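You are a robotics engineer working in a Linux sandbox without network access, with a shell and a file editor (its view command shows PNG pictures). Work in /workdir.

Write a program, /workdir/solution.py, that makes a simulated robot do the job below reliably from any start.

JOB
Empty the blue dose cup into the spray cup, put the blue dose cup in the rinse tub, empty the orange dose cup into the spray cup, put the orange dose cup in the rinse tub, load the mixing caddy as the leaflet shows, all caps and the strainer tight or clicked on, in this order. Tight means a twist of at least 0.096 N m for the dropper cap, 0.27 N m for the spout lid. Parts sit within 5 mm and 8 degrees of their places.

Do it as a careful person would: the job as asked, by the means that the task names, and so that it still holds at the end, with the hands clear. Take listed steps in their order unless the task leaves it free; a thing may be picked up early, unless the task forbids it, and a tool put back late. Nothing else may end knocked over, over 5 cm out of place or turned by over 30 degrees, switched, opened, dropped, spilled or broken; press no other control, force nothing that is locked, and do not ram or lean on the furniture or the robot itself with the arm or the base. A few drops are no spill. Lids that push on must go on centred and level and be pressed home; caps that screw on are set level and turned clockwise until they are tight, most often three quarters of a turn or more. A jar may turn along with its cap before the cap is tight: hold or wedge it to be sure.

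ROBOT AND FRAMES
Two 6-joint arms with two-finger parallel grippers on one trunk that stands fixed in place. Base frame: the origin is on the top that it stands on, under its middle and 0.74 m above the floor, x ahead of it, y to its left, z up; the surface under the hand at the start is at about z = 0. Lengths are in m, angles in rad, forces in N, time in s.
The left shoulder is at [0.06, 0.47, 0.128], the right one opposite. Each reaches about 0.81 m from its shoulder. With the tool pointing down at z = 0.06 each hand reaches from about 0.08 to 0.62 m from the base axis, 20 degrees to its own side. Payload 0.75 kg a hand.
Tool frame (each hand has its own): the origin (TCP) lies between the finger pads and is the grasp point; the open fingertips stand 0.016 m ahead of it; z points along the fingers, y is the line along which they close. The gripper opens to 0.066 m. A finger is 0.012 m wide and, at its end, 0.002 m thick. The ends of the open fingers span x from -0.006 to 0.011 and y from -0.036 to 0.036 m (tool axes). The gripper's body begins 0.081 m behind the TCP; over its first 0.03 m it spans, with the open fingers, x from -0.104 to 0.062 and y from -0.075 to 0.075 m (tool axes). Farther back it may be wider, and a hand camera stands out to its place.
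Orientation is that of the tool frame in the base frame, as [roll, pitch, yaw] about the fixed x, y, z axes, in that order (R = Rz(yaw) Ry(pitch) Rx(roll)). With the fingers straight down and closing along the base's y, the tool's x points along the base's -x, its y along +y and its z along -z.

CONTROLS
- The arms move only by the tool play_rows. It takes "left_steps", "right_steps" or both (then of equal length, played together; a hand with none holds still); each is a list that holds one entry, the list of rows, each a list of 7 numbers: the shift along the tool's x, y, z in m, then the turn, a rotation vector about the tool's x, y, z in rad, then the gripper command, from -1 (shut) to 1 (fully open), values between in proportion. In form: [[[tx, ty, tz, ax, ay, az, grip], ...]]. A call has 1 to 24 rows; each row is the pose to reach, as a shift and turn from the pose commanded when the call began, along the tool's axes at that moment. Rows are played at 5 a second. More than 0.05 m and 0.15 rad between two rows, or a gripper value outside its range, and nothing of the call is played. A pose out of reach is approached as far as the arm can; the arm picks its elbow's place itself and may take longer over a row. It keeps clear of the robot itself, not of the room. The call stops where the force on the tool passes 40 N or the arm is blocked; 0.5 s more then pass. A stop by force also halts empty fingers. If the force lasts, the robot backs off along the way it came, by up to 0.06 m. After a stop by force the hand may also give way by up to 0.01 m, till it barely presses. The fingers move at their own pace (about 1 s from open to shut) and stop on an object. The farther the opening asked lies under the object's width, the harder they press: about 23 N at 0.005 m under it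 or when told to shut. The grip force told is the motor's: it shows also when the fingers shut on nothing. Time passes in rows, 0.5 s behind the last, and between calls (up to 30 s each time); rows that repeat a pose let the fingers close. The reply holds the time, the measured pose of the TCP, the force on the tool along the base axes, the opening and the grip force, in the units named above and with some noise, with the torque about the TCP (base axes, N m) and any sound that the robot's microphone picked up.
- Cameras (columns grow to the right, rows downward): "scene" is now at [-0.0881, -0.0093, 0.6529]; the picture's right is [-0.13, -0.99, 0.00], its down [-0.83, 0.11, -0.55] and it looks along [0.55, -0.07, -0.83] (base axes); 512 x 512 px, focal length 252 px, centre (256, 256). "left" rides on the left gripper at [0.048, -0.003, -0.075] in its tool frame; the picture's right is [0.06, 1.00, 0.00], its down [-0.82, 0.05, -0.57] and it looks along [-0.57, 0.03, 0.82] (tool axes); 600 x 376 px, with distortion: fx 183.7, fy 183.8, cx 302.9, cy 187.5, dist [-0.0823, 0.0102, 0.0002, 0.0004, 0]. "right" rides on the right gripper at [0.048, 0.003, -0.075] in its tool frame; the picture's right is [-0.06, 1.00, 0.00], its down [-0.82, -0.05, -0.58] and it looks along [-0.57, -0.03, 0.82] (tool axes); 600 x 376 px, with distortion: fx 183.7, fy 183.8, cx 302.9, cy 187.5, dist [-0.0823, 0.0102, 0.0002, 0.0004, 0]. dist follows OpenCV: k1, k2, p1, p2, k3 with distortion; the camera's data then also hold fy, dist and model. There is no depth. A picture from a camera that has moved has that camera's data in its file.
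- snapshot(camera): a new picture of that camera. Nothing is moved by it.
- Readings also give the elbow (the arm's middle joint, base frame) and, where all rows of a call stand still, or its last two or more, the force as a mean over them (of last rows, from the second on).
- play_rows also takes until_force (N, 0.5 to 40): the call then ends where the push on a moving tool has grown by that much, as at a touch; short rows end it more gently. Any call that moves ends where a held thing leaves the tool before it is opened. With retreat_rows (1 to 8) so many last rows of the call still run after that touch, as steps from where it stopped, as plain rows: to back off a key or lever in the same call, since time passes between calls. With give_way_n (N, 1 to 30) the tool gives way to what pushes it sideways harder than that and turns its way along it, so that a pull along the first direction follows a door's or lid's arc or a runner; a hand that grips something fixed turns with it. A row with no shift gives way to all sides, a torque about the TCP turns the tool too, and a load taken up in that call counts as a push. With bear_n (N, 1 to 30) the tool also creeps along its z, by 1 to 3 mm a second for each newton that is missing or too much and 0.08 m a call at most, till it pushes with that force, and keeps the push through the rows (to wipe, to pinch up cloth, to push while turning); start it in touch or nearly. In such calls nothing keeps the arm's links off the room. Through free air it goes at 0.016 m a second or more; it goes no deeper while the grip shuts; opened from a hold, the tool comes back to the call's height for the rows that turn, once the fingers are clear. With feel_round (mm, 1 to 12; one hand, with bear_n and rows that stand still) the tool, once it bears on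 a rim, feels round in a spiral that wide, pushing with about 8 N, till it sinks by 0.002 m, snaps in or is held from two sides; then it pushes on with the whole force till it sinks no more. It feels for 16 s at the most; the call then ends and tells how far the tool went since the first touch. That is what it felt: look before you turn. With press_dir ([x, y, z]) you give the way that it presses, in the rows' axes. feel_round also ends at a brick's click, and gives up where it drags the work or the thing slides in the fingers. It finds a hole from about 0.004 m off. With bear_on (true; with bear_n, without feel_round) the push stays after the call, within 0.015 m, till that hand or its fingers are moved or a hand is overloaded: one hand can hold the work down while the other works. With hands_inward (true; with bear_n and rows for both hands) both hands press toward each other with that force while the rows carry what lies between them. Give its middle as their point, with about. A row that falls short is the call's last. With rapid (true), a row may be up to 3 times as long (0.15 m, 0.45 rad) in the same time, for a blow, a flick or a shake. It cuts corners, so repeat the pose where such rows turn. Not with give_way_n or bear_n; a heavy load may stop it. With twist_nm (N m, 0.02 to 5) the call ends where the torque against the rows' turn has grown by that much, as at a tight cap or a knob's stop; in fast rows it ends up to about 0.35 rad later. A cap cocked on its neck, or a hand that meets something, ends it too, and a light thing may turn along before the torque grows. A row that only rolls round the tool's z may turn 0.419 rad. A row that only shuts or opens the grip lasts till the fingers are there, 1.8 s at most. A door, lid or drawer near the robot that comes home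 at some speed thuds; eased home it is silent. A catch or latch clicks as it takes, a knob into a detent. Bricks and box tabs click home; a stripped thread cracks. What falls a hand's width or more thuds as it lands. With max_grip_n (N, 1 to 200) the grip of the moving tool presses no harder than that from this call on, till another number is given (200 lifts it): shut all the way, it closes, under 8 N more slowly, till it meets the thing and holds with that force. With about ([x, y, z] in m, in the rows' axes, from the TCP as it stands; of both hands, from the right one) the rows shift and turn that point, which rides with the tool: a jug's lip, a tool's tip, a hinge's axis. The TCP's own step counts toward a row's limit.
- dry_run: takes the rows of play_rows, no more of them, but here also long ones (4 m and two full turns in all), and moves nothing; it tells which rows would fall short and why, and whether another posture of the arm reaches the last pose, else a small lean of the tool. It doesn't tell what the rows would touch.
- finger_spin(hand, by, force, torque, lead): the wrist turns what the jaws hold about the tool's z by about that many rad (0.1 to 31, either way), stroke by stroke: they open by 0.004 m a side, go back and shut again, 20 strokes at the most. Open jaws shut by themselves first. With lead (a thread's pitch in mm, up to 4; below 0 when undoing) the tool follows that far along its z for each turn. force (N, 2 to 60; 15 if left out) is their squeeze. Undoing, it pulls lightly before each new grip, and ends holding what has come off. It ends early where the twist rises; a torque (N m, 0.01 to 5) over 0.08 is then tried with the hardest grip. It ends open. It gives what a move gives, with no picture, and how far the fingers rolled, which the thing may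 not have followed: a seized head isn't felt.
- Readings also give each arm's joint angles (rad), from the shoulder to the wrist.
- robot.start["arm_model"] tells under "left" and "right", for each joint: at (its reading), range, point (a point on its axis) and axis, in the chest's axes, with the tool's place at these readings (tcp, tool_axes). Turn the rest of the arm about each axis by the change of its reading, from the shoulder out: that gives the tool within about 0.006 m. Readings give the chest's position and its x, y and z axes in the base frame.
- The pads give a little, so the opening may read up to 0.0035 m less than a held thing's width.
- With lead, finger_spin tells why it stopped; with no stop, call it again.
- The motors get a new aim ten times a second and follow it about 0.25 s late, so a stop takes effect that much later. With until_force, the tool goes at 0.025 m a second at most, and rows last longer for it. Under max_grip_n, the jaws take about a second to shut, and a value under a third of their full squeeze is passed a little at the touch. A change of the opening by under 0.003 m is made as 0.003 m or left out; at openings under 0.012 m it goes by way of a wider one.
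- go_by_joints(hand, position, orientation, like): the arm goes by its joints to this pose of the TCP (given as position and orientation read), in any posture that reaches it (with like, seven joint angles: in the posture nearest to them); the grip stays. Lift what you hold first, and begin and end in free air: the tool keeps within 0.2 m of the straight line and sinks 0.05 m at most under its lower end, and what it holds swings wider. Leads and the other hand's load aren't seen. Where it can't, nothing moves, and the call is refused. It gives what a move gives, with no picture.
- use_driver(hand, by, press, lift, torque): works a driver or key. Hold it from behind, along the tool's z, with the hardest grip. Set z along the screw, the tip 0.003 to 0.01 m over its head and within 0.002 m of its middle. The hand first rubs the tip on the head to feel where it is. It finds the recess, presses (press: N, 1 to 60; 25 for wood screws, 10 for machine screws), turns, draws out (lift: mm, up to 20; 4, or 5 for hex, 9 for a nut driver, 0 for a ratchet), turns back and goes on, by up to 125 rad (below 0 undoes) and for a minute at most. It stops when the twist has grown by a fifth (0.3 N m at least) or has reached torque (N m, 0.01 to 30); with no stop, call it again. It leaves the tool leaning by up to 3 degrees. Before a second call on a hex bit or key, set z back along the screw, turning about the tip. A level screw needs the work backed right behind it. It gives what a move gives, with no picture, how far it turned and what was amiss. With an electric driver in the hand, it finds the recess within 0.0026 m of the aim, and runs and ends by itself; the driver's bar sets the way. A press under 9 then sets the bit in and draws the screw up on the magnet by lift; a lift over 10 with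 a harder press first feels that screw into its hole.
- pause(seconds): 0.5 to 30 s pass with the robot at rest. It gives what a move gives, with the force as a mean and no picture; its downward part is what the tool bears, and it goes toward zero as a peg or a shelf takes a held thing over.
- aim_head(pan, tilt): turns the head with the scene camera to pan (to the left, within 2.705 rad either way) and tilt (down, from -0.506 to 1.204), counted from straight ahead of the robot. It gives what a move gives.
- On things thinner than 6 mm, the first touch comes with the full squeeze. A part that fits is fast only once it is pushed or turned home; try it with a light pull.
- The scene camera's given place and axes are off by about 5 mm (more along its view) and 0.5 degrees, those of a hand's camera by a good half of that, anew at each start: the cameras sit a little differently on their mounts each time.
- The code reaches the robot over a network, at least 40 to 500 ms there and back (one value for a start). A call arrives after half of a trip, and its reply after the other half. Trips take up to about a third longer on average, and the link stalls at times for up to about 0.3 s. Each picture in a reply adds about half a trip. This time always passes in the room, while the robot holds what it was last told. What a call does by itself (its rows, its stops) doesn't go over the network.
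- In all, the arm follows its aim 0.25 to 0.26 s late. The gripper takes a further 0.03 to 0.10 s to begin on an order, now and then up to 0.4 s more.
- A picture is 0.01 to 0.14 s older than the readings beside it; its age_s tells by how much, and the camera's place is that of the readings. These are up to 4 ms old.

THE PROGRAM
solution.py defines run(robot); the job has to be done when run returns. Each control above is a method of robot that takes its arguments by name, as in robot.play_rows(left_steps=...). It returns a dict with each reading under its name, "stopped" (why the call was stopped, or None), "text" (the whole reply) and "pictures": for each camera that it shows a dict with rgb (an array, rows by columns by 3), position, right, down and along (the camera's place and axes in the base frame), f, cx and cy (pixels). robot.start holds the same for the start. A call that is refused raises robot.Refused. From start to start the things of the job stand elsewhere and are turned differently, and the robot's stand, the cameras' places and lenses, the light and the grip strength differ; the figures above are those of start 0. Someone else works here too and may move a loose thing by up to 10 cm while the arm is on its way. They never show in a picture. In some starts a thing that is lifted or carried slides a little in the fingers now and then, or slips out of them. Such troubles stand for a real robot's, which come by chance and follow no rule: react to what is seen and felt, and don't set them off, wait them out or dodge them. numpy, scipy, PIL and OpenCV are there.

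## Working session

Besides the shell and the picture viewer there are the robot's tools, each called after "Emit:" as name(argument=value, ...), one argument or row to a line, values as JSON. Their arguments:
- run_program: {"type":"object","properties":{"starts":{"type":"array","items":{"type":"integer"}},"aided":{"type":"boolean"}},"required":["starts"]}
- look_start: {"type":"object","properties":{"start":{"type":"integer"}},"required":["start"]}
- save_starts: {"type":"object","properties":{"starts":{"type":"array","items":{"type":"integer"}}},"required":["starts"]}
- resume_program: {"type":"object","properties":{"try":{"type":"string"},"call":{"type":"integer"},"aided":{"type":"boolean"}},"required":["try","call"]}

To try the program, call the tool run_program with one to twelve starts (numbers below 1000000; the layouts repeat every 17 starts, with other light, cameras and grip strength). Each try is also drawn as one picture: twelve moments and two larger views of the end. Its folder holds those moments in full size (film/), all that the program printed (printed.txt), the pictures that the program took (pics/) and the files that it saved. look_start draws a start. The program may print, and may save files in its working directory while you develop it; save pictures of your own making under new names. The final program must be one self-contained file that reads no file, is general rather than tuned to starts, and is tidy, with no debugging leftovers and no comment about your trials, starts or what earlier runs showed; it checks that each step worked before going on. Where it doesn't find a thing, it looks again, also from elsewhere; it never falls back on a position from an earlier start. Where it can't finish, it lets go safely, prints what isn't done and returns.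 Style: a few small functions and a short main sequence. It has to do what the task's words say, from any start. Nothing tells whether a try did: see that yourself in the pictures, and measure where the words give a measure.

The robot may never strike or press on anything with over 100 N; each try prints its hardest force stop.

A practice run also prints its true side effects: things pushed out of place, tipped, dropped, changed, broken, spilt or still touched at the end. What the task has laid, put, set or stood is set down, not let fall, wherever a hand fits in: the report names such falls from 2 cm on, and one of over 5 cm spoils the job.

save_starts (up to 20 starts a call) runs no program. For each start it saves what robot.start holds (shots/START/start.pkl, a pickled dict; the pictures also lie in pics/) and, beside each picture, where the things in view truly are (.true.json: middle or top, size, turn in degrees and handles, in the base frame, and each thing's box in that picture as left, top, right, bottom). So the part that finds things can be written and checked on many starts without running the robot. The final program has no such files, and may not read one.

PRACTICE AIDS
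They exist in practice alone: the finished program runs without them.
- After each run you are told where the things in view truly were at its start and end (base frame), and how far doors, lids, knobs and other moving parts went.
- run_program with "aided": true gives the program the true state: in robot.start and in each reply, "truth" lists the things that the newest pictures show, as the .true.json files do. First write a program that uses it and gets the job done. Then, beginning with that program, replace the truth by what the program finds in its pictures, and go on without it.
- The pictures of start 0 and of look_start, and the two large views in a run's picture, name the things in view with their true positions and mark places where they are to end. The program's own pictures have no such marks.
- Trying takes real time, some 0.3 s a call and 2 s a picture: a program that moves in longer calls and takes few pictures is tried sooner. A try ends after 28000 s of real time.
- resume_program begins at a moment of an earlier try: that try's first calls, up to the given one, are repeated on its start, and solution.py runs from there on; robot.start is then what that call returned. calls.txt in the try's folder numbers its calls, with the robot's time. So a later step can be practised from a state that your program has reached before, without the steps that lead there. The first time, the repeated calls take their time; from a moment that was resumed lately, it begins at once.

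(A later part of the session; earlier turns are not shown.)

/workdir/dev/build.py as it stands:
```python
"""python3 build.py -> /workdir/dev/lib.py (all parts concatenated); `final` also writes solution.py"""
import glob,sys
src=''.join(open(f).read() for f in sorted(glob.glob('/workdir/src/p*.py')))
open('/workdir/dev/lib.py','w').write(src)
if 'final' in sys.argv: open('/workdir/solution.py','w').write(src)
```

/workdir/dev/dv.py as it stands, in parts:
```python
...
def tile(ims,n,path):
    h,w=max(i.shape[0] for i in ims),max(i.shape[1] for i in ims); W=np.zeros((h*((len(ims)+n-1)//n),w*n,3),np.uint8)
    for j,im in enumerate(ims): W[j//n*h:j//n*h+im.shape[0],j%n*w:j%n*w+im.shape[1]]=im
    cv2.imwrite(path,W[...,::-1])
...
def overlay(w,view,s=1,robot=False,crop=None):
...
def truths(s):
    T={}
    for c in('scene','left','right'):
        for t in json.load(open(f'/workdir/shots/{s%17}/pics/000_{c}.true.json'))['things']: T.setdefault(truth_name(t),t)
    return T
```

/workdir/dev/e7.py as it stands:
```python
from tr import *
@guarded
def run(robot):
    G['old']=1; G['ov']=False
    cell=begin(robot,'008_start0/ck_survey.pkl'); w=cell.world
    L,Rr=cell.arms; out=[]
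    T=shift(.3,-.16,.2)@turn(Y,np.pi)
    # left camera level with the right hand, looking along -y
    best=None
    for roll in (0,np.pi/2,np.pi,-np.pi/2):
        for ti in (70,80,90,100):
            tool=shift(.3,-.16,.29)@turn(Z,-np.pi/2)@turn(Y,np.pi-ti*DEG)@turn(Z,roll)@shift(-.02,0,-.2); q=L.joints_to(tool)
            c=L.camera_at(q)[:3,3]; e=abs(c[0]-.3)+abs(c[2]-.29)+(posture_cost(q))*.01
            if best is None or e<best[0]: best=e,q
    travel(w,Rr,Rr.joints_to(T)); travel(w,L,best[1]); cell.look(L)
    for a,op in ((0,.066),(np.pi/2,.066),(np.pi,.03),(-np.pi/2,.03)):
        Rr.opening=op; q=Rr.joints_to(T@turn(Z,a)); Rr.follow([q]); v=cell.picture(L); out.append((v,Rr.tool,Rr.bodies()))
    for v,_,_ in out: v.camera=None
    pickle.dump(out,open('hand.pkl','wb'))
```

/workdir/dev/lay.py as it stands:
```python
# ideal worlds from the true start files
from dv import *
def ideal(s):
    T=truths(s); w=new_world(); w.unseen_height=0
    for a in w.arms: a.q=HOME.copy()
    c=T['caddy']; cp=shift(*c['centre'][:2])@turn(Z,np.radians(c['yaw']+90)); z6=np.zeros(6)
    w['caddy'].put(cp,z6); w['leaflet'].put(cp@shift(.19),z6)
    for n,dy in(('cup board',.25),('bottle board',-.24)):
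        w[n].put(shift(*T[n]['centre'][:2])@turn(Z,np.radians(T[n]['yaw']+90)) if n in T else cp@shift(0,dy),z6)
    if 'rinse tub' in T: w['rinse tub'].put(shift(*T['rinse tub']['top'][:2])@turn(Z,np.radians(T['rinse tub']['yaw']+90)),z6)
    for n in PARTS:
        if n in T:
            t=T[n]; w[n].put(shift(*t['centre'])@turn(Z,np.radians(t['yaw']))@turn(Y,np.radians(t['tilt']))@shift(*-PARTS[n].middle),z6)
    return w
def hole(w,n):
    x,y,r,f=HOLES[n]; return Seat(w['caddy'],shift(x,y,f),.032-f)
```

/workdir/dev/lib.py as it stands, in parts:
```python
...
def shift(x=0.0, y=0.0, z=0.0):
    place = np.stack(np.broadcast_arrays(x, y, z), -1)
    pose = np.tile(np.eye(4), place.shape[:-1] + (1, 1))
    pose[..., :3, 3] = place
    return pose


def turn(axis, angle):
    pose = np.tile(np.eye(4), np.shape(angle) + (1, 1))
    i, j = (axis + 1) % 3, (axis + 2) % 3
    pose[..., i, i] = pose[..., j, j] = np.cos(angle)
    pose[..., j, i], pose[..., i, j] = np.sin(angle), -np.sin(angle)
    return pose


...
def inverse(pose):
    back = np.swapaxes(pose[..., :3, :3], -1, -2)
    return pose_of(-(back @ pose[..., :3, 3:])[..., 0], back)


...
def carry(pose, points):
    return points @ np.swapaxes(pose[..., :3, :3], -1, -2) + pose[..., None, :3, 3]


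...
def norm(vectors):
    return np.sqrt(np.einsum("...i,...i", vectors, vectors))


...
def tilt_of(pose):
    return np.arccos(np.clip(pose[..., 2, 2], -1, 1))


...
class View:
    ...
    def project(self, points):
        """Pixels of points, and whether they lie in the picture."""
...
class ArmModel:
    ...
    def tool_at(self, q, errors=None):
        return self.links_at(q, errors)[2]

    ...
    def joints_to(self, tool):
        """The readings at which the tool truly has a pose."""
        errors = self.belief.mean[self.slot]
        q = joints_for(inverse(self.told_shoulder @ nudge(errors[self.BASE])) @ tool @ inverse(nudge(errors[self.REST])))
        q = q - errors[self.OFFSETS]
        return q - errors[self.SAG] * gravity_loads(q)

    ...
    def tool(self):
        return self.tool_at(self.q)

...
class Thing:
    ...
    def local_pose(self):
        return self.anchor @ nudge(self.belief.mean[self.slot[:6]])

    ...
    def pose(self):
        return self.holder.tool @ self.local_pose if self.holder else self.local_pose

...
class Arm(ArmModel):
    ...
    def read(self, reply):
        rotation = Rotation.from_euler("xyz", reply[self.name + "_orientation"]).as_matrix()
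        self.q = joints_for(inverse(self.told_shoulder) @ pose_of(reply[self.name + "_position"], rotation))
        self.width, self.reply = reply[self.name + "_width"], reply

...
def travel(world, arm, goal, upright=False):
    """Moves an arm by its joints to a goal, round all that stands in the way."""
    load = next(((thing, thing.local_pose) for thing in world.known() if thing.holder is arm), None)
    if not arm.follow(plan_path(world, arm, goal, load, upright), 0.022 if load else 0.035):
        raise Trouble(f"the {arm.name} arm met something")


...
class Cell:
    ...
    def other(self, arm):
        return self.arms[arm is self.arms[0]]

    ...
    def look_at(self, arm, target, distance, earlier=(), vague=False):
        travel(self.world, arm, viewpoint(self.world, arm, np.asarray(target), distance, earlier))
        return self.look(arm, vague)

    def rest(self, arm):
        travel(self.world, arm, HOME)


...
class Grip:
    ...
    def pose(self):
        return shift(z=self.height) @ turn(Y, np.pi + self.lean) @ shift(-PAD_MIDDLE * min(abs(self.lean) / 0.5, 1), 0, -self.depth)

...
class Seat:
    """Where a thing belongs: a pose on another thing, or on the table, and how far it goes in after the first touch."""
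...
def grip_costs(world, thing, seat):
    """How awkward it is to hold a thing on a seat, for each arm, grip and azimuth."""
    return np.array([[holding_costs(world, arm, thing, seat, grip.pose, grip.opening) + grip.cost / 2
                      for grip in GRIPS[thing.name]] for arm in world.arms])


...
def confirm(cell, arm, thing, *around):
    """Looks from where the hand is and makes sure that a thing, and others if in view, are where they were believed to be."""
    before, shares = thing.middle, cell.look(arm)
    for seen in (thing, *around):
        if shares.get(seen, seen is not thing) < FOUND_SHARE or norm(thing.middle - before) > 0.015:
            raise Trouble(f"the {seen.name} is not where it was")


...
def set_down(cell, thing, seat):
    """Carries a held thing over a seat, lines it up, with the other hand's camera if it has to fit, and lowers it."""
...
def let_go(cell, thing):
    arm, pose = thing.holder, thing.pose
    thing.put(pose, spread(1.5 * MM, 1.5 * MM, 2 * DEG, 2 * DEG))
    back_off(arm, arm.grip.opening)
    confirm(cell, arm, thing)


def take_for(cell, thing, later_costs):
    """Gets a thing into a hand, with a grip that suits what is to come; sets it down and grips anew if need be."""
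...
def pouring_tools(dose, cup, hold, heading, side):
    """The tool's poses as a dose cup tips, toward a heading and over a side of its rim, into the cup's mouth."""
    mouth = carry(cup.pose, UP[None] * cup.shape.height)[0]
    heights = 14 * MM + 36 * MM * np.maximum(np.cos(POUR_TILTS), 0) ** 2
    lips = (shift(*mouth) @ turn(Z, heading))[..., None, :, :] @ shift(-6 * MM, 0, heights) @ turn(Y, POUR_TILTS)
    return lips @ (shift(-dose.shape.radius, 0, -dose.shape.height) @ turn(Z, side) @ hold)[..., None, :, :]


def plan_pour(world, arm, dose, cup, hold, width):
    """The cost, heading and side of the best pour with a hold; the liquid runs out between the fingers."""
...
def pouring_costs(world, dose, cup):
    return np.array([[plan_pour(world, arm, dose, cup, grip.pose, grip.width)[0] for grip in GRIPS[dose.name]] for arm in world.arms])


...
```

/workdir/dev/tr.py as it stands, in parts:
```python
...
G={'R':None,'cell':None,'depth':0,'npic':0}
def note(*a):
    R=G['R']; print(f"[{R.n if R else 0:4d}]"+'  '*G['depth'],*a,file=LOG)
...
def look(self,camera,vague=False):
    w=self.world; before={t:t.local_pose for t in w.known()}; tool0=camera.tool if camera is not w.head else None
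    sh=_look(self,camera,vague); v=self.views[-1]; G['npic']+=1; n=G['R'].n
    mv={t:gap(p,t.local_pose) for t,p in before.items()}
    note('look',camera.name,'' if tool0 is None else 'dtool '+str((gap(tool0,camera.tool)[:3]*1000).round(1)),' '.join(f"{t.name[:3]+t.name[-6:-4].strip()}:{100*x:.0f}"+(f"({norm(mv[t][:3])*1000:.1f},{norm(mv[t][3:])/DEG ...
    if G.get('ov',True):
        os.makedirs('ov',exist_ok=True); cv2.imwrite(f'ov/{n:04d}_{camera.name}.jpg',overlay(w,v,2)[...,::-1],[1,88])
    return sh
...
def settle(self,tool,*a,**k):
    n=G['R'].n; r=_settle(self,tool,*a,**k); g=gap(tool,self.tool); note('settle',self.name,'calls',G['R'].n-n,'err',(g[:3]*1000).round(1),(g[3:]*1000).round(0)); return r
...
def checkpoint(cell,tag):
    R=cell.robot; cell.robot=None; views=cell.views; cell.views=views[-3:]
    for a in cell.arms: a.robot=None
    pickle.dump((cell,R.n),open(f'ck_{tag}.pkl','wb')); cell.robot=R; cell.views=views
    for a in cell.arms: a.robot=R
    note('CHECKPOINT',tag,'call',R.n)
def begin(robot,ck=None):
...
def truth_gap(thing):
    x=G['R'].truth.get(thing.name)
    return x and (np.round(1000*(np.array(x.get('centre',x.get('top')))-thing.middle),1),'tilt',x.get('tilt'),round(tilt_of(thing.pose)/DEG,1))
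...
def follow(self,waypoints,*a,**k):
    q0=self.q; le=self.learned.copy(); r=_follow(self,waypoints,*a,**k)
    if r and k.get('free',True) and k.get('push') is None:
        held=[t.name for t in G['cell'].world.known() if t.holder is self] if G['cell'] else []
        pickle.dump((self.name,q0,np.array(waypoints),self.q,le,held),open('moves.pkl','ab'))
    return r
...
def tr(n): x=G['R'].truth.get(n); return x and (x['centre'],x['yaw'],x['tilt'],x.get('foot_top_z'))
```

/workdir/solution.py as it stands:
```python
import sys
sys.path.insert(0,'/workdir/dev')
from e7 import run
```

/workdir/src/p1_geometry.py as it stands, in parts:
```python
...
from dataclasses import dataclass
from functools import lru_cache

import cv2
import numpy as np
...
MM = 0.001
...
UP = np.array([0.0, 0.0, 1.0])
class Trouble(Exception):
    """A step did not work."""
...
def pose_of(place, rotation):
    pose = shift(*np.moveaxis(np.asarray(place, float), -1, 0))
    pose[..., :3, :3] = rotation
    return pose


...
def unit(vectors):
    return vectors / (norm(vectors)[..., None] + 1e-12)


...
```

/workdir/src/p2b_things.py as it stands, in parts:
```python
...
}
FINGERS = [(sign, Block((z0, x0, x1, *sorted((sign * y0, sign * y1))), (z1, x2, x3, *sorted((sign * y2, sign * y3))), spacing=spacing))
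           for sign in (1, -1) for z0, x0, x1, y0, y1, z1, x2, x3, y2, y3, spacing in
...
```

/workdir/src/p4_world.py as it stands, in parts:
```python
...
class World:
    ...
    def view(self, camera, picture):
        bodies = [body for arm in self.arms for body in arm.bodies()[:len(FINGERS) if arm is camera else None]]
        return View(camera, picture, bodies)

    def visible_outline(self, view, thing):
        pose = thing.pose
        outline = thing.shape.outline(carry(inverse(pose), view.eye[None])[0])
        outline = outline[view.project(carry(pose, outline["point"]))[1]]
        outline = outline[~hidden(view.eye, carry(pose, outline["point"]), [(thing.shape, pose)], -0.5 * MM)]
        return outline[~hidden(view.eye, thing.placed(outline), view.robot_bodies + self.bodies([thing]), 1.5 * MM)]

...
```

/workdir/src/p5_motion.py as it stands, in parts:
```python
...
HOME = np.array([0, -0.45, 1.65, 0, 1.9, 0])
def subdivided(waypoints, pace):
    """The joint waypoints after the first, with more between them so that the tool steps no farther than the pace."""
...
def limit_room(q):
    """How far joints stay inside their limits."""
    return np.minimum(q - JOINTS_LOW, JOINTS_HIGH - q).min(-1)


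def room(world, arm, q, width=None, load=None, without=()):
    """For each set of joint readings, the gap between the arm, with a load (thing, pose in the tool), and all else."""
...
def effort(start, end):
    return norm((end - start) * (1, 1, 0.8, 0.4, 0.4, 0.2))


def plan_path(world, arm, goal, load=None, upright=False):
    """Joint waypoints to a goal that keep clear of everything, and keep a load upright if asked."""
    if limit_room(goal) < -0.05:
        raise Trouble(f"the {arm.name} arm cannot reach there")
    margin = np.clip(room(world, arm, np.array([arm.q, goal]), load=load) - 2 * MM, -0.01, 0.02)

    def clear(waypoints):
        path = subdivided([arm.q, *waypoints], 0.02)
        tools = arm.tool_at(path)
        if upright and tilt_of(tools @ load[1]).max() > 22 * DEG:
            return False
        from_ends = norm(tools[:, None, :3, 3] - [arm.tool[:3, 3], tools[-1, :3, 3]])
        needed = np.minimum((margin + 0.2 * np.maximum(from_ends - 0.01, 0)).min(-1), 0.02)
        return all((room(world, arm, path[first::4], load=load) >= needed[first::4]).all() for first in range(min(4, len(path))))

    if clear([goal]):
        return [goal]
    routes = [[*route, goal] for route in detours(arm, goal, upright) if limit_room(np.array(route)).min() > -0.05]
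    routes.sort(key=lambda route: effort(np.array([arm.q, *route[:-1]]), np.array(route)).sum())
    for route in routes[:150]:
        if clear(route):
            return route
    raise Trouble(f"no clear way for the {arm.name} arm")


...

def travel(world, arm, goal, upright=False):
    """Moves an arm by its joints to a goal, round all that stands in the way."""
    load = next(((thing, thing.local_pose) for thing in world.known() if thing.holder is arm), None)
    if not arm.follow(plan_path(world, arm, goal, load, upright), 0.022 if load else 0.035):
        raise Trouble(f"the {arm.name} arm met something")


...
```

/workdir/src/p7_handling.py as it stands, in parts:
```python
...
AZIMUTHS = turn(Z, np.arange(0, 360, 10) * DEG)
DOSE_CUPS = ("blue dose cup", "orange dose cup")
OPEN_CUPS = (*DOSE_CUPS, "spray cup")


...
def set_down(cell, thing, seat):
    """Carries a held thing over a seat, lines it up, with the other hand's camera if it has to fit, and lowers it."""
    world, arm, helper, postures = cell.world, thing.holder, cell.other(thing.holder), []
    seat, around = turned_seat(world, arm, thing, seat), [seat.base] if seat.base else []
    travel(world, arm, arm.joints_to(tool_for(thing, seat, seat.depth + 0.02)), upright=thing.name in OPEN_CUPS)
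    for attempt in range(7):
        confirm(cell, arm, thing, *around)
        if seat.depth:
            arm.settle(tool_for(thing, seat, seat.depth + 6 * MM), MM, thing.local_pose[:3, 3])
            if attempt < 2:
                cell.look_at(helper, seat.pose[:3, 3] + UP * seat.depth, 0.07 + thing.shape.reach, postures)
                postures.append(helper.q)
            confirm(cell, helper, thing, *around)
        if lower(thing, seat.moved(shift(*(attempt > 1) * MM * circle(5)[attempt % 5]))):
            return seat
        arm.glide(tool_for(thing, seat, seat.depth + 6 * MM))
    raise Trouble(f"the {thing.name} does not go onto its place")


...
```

View /tmp/a.png

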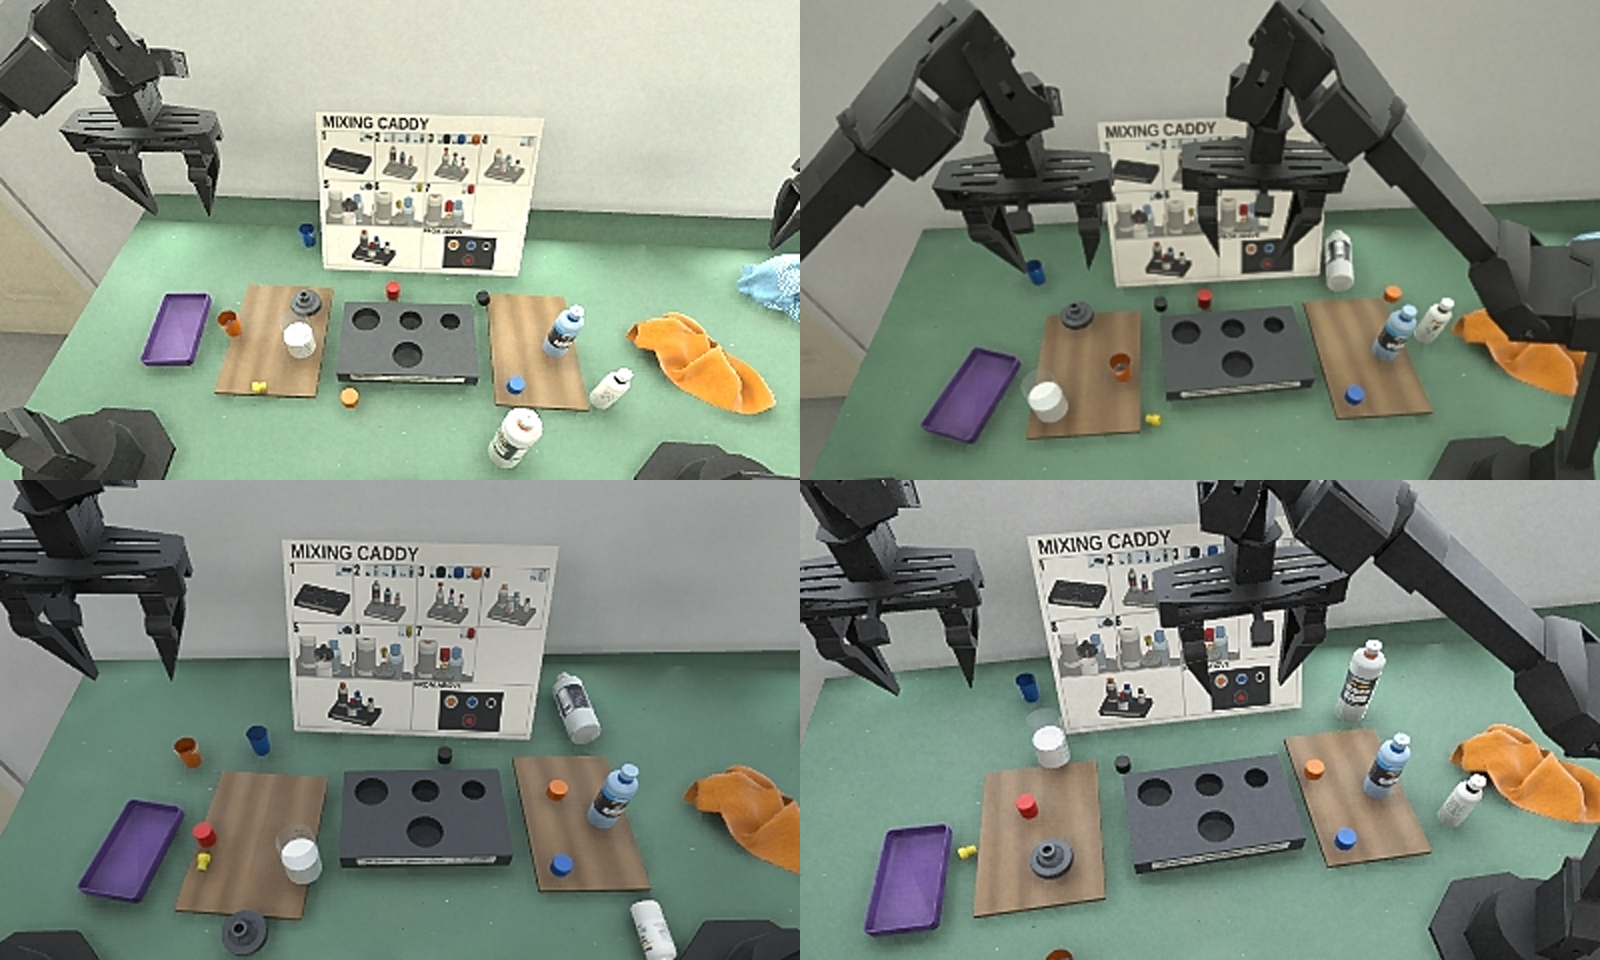

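```bash
cd /workdir/dev; export OMP_NUM_THREADS=1; python3 - <<'E'
from lay import *
L={}
for s in (1,2,4,5,6,9,10,12,16):
    w,V=pickle.load(open(f'/tmp/wv{s}.pkl','rb')); g=gap(w['caddy'].pose,w['leaflet'].pose); print(s,g[[0,1,5]].round(3), [(n,(w[n].pose[:3,2]).round(2),truths(s)[n]['yaw']) for n in PARTS if w[n].known and tilt_of(w[n].pose)>1 and n in truths(s)])
    L[s]=w['leaflet'].pose
pickle.dump(L,open('leaf.pkl','wb'))
w,V=pickle.load(open(f'/tmp/wv9.pkl','rb'))
ims=[overlay(w,v,crop=(w['blue dose cup'].middle+(0,0,.05),.16,400)) for v in V if v.project(w['blue dose cup'].middle)[1]]
tile(ims[:8],4,'/tmp/a.png')
E
```

```text
1 [0.194 0.018 0.032] [('paint', array([ 0.18, -0.98, -0.01]), -169.0), ('orange cap', array([-0.79,  0.39, -0.48]), -46.0), ('strainer', array([ 0.52,  0.73, -0.44]), -61.0)]
2 [ 0.201  0.018 -0.069] [('strainer', array([ 0.98, -0.14,  0.16]), 63.0)]
4 [0.208 0.013 0.121] [('dust cap', array([ 0.99, -0.14,  0.05]), -99.0), ('strainer', array([-0.91,  0.39,  0.15]), -22.0)]
5 [ 0.18   0.025 -0.01 ] [('dust cap', array([-0.08, -1.  , -0.05]), 0.0), ('strainer', array([ 0.26, -0.95,  0.18]), 176.0)]
6 [ 0.187  0.012 -0.074] [('reducer', array([ 1.  ,  0.05, -0.  ]), 93.0), ('paint', array([-1.  , -0.03, -0.02]), 91.0)]
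9 [ 0.19  -0.026 -0.02 ] [('black cap', array([-0.98,  0.13,  0.14]), -153.0), ('strainer', array([-0.32,  0.93,  0.17]), 1.0)]
10 [ 0.193 -0.047 -0.034] [('strainer', array([-0.37,  0.91,  0.18]), 4.0)]
12 [ 0.187 -0.001 -0.026] [('reducer', array([ 0.98, -0.18, -0.03]), 77.0), ('orange cap', array([-0.98, -0.12,  0.15]), -179.0), ('strainer', array([-0.37, -0.92,  0.1 ]), 140.0)]
16 [ 0.207  0.002 -0.022] [('strainer', array([-0.44,  0.89,  0.14]), 30.0)]
```

View /tmp/a.png

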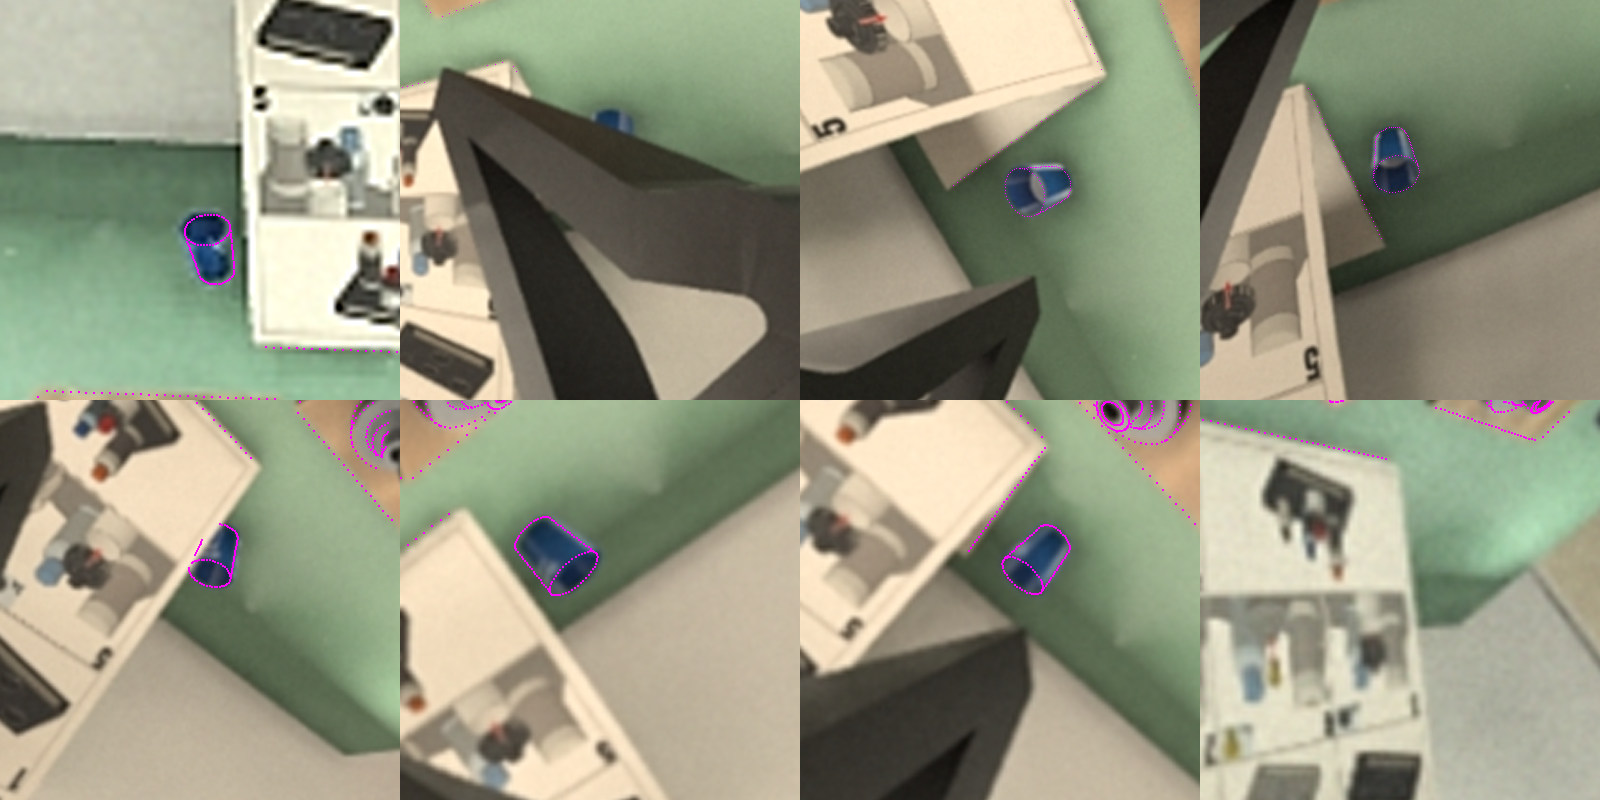

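```bash
cd /workdir/dev; export OMP_NUM_THREADS=1; python3 - <<'E'
s=open('lay.py').read()
s=s.replace("w['leaflet'].put(cp@shift(.19),z6)","w['leaflet'].put(pickle.load(open('/workdir/dev/leaf.pkl','rb')).get(s,cp@shift(.19)),z6)").replace("turn(Z,np.radians(t['yaw']))@turn(Y,np.radians(t['tilt']))","turn(Z,np.radians(t['yaw']-90))@turn(Y,np.radians(t['tilt']))")
open('lay.py','w').write(s)
E
cat > e8.py <<'E'
from tr import *
@guarded
def run(robot):
    G['old']=1
    cell=begin(robot,'008_start0/ck_survey.pkl'); w=cell.world
    cup=w['spray cup']
    for n,x in zip(DOSE_CUPS,(.035,-.035)):
        d=w[n]; seat=Seat(w['rinse tub'],shift(x,0,.004))
        take_for(cell,d,lambda:pouring_costs(w,d,cup)+grip_costs(w,d,seat).min(-1)); arm=d.holder; note(d.local_pose.round(4),tr(n))
        checkpoint(cell,'held'+n[0])
        c,h,sd=plan_pour(w,arm,d,cup,inverse(d.local_pose),arm.width); note('pour',c,h,sd)
        T=lambda:pouring_tools(d,cup,inverse(d.local_pose),h,sd)
        travel(w,arm,arm.joints_to(shift(z=.01)@T()[0]),upright=True); confirm(cell,arm,d,cup)
        he=cell.other(arm); cell.look_at(he,cup.middle+UP*.05,.15); note('level',w.belief.mean[cup.slot[6]],truth_gap(d),truth_gap(cup))
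        arm.settle(T()[0],.002); q=arm.joints_to(T())
        for i in range(1,13,2):
            arm.follow(q[i:i+2],.015); cell.look(he); note('tilt',tilt_of(d.pose)/DEG,(gap(T()[i+1],arm.tool)*1000).round(0),'level',w.belief.mean[cup.slot[6]],G['R'].truth.get(n),G['R'].truth.get('spray cup'))
        cell.robot.pause(seconds=2); cell.look(he); cell.look(arm)
        arm.follow(q[::-1]); cell.look(arm); cell.rest(he)
        checkpoint(cell,'poured'+n[0])
        set_down(cell,d,seat); let_go(cell,d); note(truth_gap(d))
    cell.rest(arm)
    checkpoint(cell,'end')
E
sed -i 's/from e[0-9]* import/from e8 import/' ../solution.py; cat ../solution.py
```

```text
import sys
sys.path.insert(0,'/workdir/dev')
from e8 import run
```

Emit:
resume_program(
  try="008_start0",
  call=45,
  aided=true,
)

```text
start 0: the program ran to its end; ended at 119 s after 5 calls; force stops 0; side effects: none; picture: runs/015_start0/film.png
truly, at the start (base frame, m): blue dose cup middle [0.354, 0.075, 0.03], turned -21.0 degrees; spray cup middle [0.48, 0.043, 0.045], turned 119.0 degrees; rinse tub inside top [0.322, 0.349, 0.004], turned -71.0 degrees; orange dose cup middle [0.566, 0.284, 0.022], turned -128.0 degrees; mixing caddy middle [0.336, -0.1, 0.016], turned -90.0 degrees; reducer dropper middle [0.458, -0.338, 0.082], turned 135.0 degrees; gloss dropper middle [0.333, -0.378, 0.067], turned -90.0 degrees; paint dropper middle [0.266, -0.489, 0.049], turned -98.0 degrees; dropper cap middle [0.509, -0.433, 0.01], turned 20.0 degrees; dropper cap middle [0.245, -0.295, 0.018], turned 90.0 degrees; dropper cap middle [0.475, -0.137, 0.01], turned -108.0 degrees; spout lid middle [0.194, 0.203, 0.022], turned -176.0 degrees; paint strainer middle [0.234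, -0.04, 0.007], turned -22.0 degrees; dust cap middle [0.565, 0.18, 0.014], turned -24.0 degrees; cup board middle [0.336, 0.15, 0.004], turned -90.0 degrees; polishing cloth middle [0.338, -0.624, 0.017], its own corners [[0.346, -0.633, 0.001], [0.391, -0.539, 0.001], [0.364, -0.552, 0.034], [0.264, -0.756, 0.001]], 26% lying open
truly, at the end (base frame, m): blue dose cup middle [0.354, 0.075, 0.03], turned -21.0 degrees; spray cup middle [0.48, 0.043, 0.045], turned 119.0 degrees; rinse tub inside top [0.322, 0.349, 0.004], turned -71.0 degrees; orange dose cup middle [0.566, 0.284, 0.022], turned -128.0 degrees; mixing caddy middle [0.336, -0.1, 0.016], turned -90.0 degrees; reducer dropper middle [0.458, -0.338, 0.082], turned 135.0 degrees; gloss dropper middle [0.333, -0.378, 0.067], turned -90.0 degrees; paint dropper middle [0.266, -0.489, 0.049], turned -98.0 degrees; dropper cap middle [0.509, -0.433, 0.01], turned 20.0 degrees; dropper cap middle [0.245, -0.295, 0.018], turned 90.0 degrees; dropper cap middle [0.475, -0.137, 0.01], turned -108.0 degrees; spout lid middle [0.194, 0.203, 0.022], turned -176.0 degrees; paint strainer middle [0.234, -0.04, 0.007], turned -22.0 degrees; dust cap middle [0.565, 0.18, 0.014], turned -24.0 degrees; cup board middle [0.336, 0.15, 0.004], turned -90.0 degrees; rinse tub middle [0.322, 0.349, 0.011], turned -71.0 degrees
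  try: r=f(*a,**k)
           ~^^^^^^^^
  File "/workdir/dev/lib.py", line 1463, in take_for
    return pick(cell, thing, hold)
  File "/workdir/dev/tr.py", line 41, in g
    try: r=f(*a,**k)
           ~^^^^^^^^
  File "/workdir/dev/lib.py", line 1398, in pick
    approach(cell, thing, hold)
    ~~~~~~~~^^^^^^^^^^^^^^^^^^^
  File "/workdir/dev/lib.py", line 1385, in approach
    confirm(cell, arm, thing)
    ~~~~~~~^^^^^^^^^^^^^^^^^^
  File "/workdir/dev/lib.py", line 1375, in confirm
    raise Trouble(f"the {seen.name} is not where it was")
lib.Trouble: the blue dose cup is not where it was

real 8 cpu 2 calls 50
```

```bash
cd /workdir/runs/015_start0; head -20 out.txt; ls ov; cd ../../dev;  cat > sh.py <<'E'
# python3 sh.py RUN n1 n2 ... [-c cols] [-s scale]: tile overlays
import sys,glob,cv2,numpy as np
a=sys.argv[1:]; cols=2; sc=.66
if '-c' in a: i=a.index('-c'); cols=int(a[i+1]); del a[i:i+2]
if '-s' in a: i=a.index('-s'); sc=float(a[i+1]); del a[i:i+2]
crop=None
if '-x' in a: i=a.index('-x'); crop=[int(v) for v in a[i+1].split(',')]; del a[i:i+2]
d=glob.glob(f'/workdir/runs/{a[0]}*')[0]; F=sorted(glob.glob(d+'/ov/*'))
sel=[]
for x in a[1:]:
    lo,hi=(x.split('-')+[x])[:2]; sel+=[f for f in F if int(lo)<=int(f.split('/')[-1][:4])<=int(hi)]
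ims=[]
for f in sel:
    im=cv2.imread(f)
    if crop: im=im[crop[1]:crop[3],crop[0]:crop[2]]
    im=cv2.resize(im,None,fx=sc,fy=sc,interpolation=cv2.INTER_AREA if sc<1 else cv2.INTER_CUBIC); cv2.putText(im,f.split('/')[-1][:-4],(4,16),0,.55,(0,0,255),2); ims.append(im)
h,w=max(i.shape[0] for i in ims),max(i.shape[1] for i in ims); W=np.zeros((h*((len(ims)+cols-1)//cols),w*cols,3),np.uint8)
for j,im in enumerate(ims): W[j//cols*h:j//cols*h+im.shape[0],j%cols*w:j%cols*w+im.shape[1]]=im
cv2.imwrite('/tmp/a.png',W); print(len(ims),W.shape)
E
python3 sh.py 015 0-100
```

```text
[  45] take_for  blue dose cup function
[  45]   pick  blue dose cup Hold
[  47]     look left dtool [-1.6 -0.3  0.7] cadc:100(1.2,0.2) cupb:100(1.5,0.2) spray:43 bluse:71(1.3,0.1) spout:93(7.6,17.7)
[  49]     settle left calls 2 err [ 0.3  0.3 -0.1] [-1.  2.  0.]
[  50]     look left dtool [0.3 0.7 0.9] bluse:39
[  50]     TROUBLE the blue dose cup is not where it was
[  50] Traceback (most recent call last):
  File "/workdir/dev/tr.py", line 90, in run
    try: f(robot)
         ~^^^^^^^
  File "/workdir/dev/e8.py", line 9, in run
    take_for(cell,d,lambda:pouring_costs(w,d,cup)+grip_costs(w,d,seat).min(-1)); arm=d.holder; note(d.local_pose.round(4),tr(n))
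    ~~~~~~~~^^^^^^^^^^^^^^^^^^^^^^^^^^^^^^^^^^^^^^^^^^^^^^^^^^^^^^^^^^^^^^^^^^^
  File "/workdir/dev/tr.py", line 41, in g
    try: r=f(*a,**k)
           ~^^^^^^^^
  File "/workdir/dev/lib.py", line 1463, in take_for
    return pick(cell, thing, hold)
  File "/workdir/dev/tr.py", line 41, in g
    try: r=f(*a,**k)
0047_left.jpg
0050_left.jpg
2 (496, 1584, 3)
```

View /tmp/a.png

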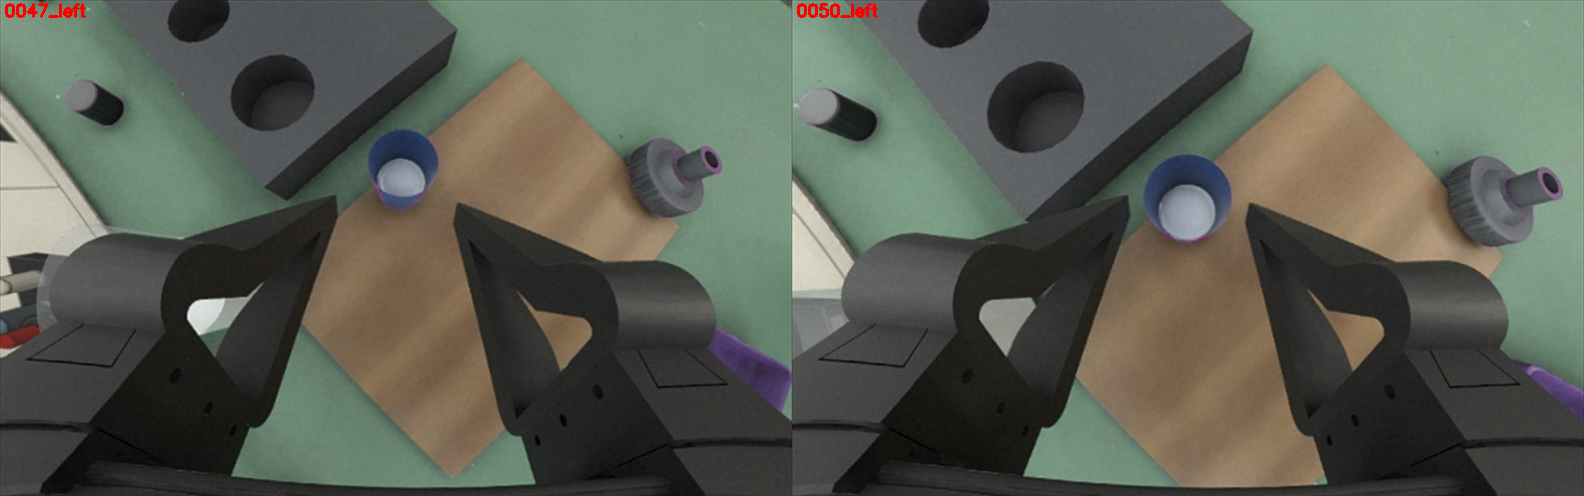

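```bash
cd /workdir/dev; python3 sh.py 015 0-100 -x 500,160,720,340 -s 3.5; ls ../runs/015_start0 ../runs/015_start0/pics
```

```text
2 (630, 1540, 3)
../runs/015_start0:
calls.txt
film
film.png
log.pkl
moves.pkl
out.txt
ov
pics
printed.txt
solution.py

../runs/015_start0/pics:
064_left.json
064_left.png
067_left.json
067_left.png
```

View /tmp/a.png

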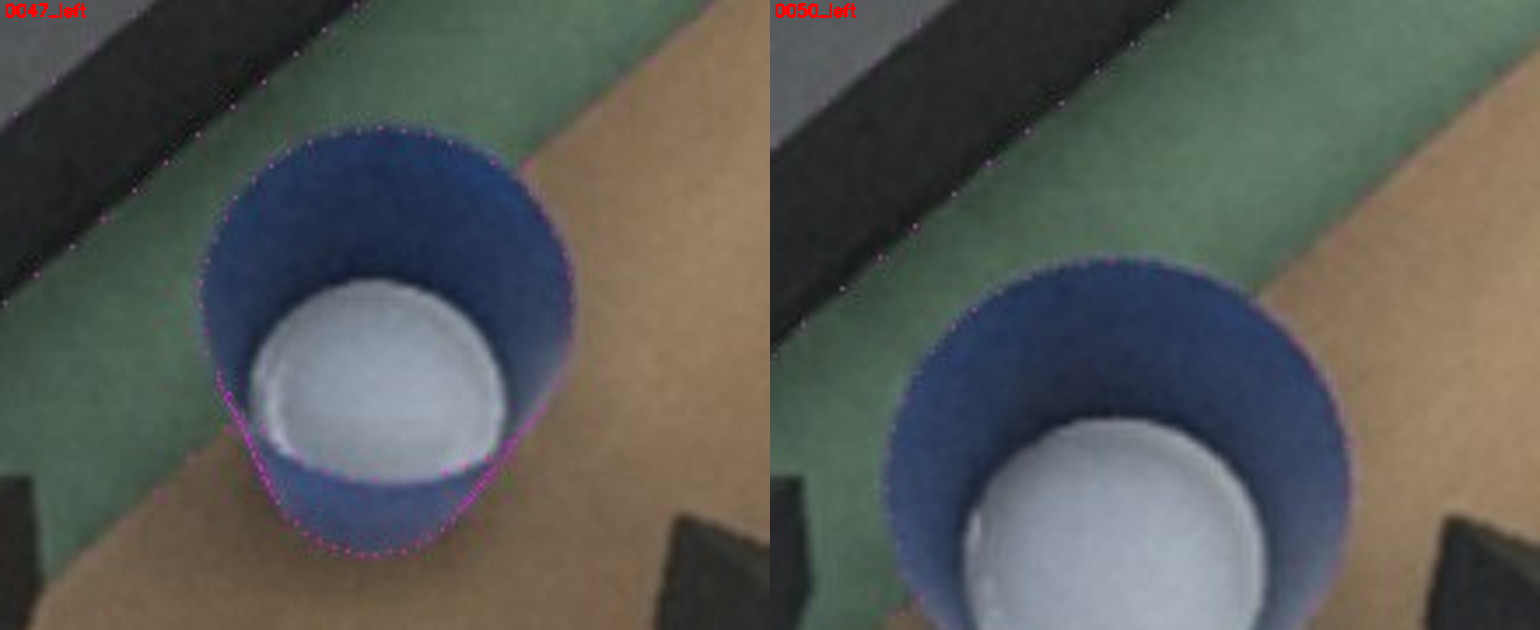

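```bash
cd /workdir; python3 - <<'E'
s=open('src/p4_world.py').read()
s=s.replace('''        outline = outline[view.project(carry(pose, outline["point"]))[1]]
''','''        pixels, inside = view.project(carry(pose, outline["point"]))
        spacing = np.clip(view.focal[0] * thing.shape.reach / norm(thing.middle - view.eye) / 15, 0.7, 3)
        outline = outline[inside][np.unique((pixels[inside] / spacing).round() @ (1, 2000), return_index=True)[1]]
''')
open('src/p4_world.py','w').write(s)
E
cd dev; python3 build.py
```

```text
(no output)
```

Emit:
resume_program(
  try="008_start0",
  call=45,
  aided=true,
)

```text
start 0: the program ran to its end; ended at 129 s after 11 calls; force stops 0; side effects: mx dose gloss is still touched; picture: runs/016_start0/film.png
truly, at the start (base frame, m): blue dose cup middle [0.354, 0.075, 0.03], turned -21.0 degrees; spray cup middle [0.48, 0.043, 0.045], turned 119.0 degrees; rinse tub inside top [0.322, 0.349, 0.004], turned -71.0 degrees; orange dose cup middle [0.566, 0.284, 0.022], turned -128.0 degrees; mixing caddy middle [0.336, -0.1, 0.016], turned -90.0 degrees; reducer dropper middle [0.458, -0.338, 0.082], turned 135.0 degrees; gloss dropper middle [0.333, -0.378, 0.067], turned -90.0 degrees; paint dropper middle [0.266, -0.489, 0.049], turned -98.0 degrees; dropper cap middle [0.509, -0.433, 0.01], turned 20.0 degrees; dropper cap middle [0.245, -0.295, 0.018], turned 90.0 degrees; dropper cap middle [0.475, -0.137, 0.01], turned -108.0 degrees; spout lid middle [0.194, 0.203, 0.022], turned -176.0 degrees; paint strainer middle [0.234, -0.04, 0.007], turned -22.0 degrees; dust cap middle [0.565, 0.18, 0.014], turned -24.0 degrees; cup board middle [0.336, 0.15, 0.004], turned -90.0 degrees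; polishing cloth middle [0.338, -0.624, 0.017], its own corners [[0.346, -0.633, 0.001], [0.391, -0.539, 0.001], [0.364, -0.552, 0.034], [0.264, -0.756, 0.001]], 26% lying open
truly, at the end (base frame, m): blue dose cup middle [0.355, 0.075, 0.054], turned -22.0 degrees; spray cup middle [0.48, 0.043, 0.045], turned 119.0 degrees; rinse tub inside top [0.322, 0.349, 0.004], turned -71.0 degrees; orange dose cup middle [0.566, 0.284, 0.022], turned -128.0 degrees; mixing caddy middle [0.336, -0.1, 0.016], turned -90.0 degrees; reducer dropper middle [0.458, -0.338, 0.082], turned 135.0 degrees; gloss dropper middle [0.333, -0.378, 0.067], turned -90.0 degrees; paint dropper middle [0.266, -0.489, 0.049], turned -98.0 degrees; dropper cap middle [0.509, -0.433, 0.01], turned 20.0 degrees; dropper cap middle [0.245, -0.295, 0.018], turned 90.0 degrees; dropper cap middle [0.475, -0.137, 0.01], turned -108.0 degrees; spout lid middle [0.194, 0.203, 0.022], turned -176.0 degrees; paint strainer middle [0.234, -0.04, 0.007], turned -22.0 degrees; dust cap middle [0.565, 0.18, 0.014], turned -24.0 degrees; cup board middle [0.336, 0.15, 0.004], turned -90.0 degrees; rinse tub middle [0.322, 0.349, 0.011], turned -71.0 degrees
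  try: f(robot)
         ~^^^^^^^
  File "/workdir/dev/e8.py", line 13, in run
    travel(w,arm,arm.joints_to(shift(z=.01)@T()[0]),upright=True); confirm(cell,arm,d,cup)
    ~~~~~~^^^^^^^^^^^^^^^^^^^^^^^^^^^^^^^^^^^^^^^^^^^^^^^^^^^^^^^
  File "/workdir/dev/lib.py", line 1099, in travel
    if not arm.follow(plan_path(world, arm, goal, load, upright), 0.022 if load else 0.035):
                      ~~~~~~~~~^^^^^^^^^^^^^^^^^^^^^^^^^^^^^^^^^
  File "/workdir/dev/lib.py", line 1079, in plan_path
    raise Trouble(f"no clear way for the {arm.name} arm")
lib.Trouble: no clear way for the left arm

real 15 cpu 3 calls 56
```

```bash
cd /workdir/runs/016_start0; cut -c1-330 out.txt | head -90
```

```text
[  45] take_for  blue dose cup function
[  45]   pick  blue dose cup Hold
[  47]     look left dtool [-1.  -0.2  1.2] bluse:83(1.9,0.1) spout:44
[  48]     settle left calls 1 err [-0.1  0.9 -0.2] [1. 2. 1.]
[  49]     look left dtool [0.1 0.6 1. ] bluse:60 spout:93(5.8,17.5)
[  53]     settle left calls 4 err [ 0.  -0.2 -0.2] [ 2. -0.  3.]
[  54]     fingers left (0,7) -> 0.0314 5.7 moved [-0.3 -0.1 -0.4]
[  56]     look left dtool [0.2 0.4 0.4] bluse:71 strra:100(1.5,0.4)
[  56] [[-0.5912 -0.4939  0.6376 -0.0159]
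 [-0.6421  0.7666 -0.0016 -0.0002]
 [-0.488  -0.4104 -0.7703  0.0279]
 [ 0.      0.      0.      1.    ]] ([0.355, 0.075, 0.054], -22.0, 1, [0.031, 0.076])
[  56] CHECKPOINT heldb call 56
[  56] pour 1.6987758048454473 0.7853981633974483 -4.362474564989919
[  56] Traceback (most recent call last):
  File "/workdir/dev/tr.py", line 90, in run
    try: f(robot)
         ~^^^^^^^
  File "/workdir/dev/e8.py", line 13, in run
    travel(w,arm,arm.joints_to(shift(z=.01)@T()[0]),upright=True); confirm(cell,arm,d,cup)
    ~~~~~~^^^^^^^^^^^^^^^^^^^^^^^^^^^^^^^^^^^^^^^^^^^^^^^^^^^^^^^
  File "/workdir/dev/lib.py", line 1099, in travel
    if not arm.follow(plan_path(world, arm, goal, load, upright), 0.022 if load else 0.035):
                      ~~~~~~~~~^^^^^^^^^^^^^^^^^^^^^^^^^^^^^^^^^
  File "/workdir/dev/lib.py", line 1079, in plan_path
    raise Trouble(f"no clear way for the {arm.name} arm")
lib.Trouble: no clear way for the left arm
```

```bash
cd /workdir; python3 - <<'E'
s=open('src/p5_motion.py').read()
a=s.index('def plan_path'); b=s.index('def travel')
s=s[:a]+'''def levelled(arm, path, load_pose):
    """A joint path with the tool turned as little as is needed to keep its load upright."""
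    tools = arm.tool_at(path)
    loads = tools @ load_pose
    righting = Rotation.from_rotvec(unit(np.cross(loads[:, :3, 2], UP)) * tilt_of(loads)[:, None])
    return arm.joints_to(pose_of(tools[:, :3, 3], righting.as_matrix() @ tools[:, :3, :3]))


def detours(arm, goal):
    """Ways round, the short ones first: up from the start, over some place between, and down to the goal."""
    random, (start, end), routes = np.random.default_rng(0), arm.tool_at(np.array([arm.q, goal])), []
    for _ in range(300):
        first, last = (arm.joints_to(shift(z=random.uniform(0, 0.16)) @ tool) for tool in (start, end))
        middle = arm.joints_to(shift(*random.normal((0, 0, 0.04), 0.05)) @ arm.tool_at((first + last) / 2))
        routes.append([q for q in (first, middle, last) if random.random() < 0.7 and limit_room(q) > -0.05] or [HOME])
    yield from sorted(routes, key=lambda route: effort(np.array([arm.q, *route]), np.array([*route, goal])).sum())


def plan_path(world, arm, goal, load=None):
    """A joint path to a goal that keeps clear of everything, and keeps a cup upright."""
    if limit_room(goal) < -0.05:
        raise Trouble(f"the {arm.name} arm cannot reach there")
    margin = np.clip(room(world, arm, np.array([arm.q, goal]), load=load) - 2 * MM, -0.01, 0.02)
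    for route in chain([[]], detours(arm, goal)):
        path = subdivided([arm.q, *route, goal], 0.02)
        if load and load[0].name in OPEN_CUPS:
            path = levelled(arm, path, load[1])
            if limit_room(path).min() < -0.05 or np.abs(np.diff([arm.q, *path], axis=0)).max() > 0.5:
                continue
        places = arm.tool_at(path)[:, :3, 3]
        from_ends = norm(places[:, None] - [arm.tool[:3, 3], places[-1]])
        needed = np.minimum((margin + 0.2 * np.maximum(from_ends - 0.01, 0)).min(-1), 0.02)
        if all((room(world, arm, path[first::4], load=load) >= needed[first::4]).all() for first in range(min(4, len(path)))):
            return path if load and load[0].name in OPEN_CUPS else [*route, goal]
    raise Trouble(f"no clear way for the {arm.name} arm")


'''+s[b:]
s=s.replace("def travel(world, arm, goal, upright=False):","def travel(world, arm, goal):").replace("plan_path(world, arm, goal, load, upright)","plan_path(world, arm, goal, load)")
open('src/p5_motion.py','w').write(s)
s=open('src/p1_geometry.py').read()
s=s.replace("from functools import lru_cache\n","from functools import lru_cache\nfrom itertools import chain\n")
open('src/p1_geometry.py','w').write(s)
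s=open('src/p7_handling.py').read()
s=s.replace('''DOSE_CUPS = ("blue dose cup", "orange dose cup")
OPEN_CUPS = (*DOSE_CUPS, "spray cup")
''','').replace(", upright=thing.name in OPEN_CUPS","")
open('src/p7_handling.py','w').write(s)
s=open('src/p2b_things.py').read()
s=s.replace("FINGERS = [",'''DOSE_CUPS = ("blue dose cup", "orange dose cup")
OPEN_CUPS = (*DOSE_CUPS, "spray cup")
FINGERS = [''')
open('src/p2b_things.py','w').write(s)
E
cd dev; python3 build.py; sed -i 's/,upright=True//' e8.py
```

```text
(no output)
```

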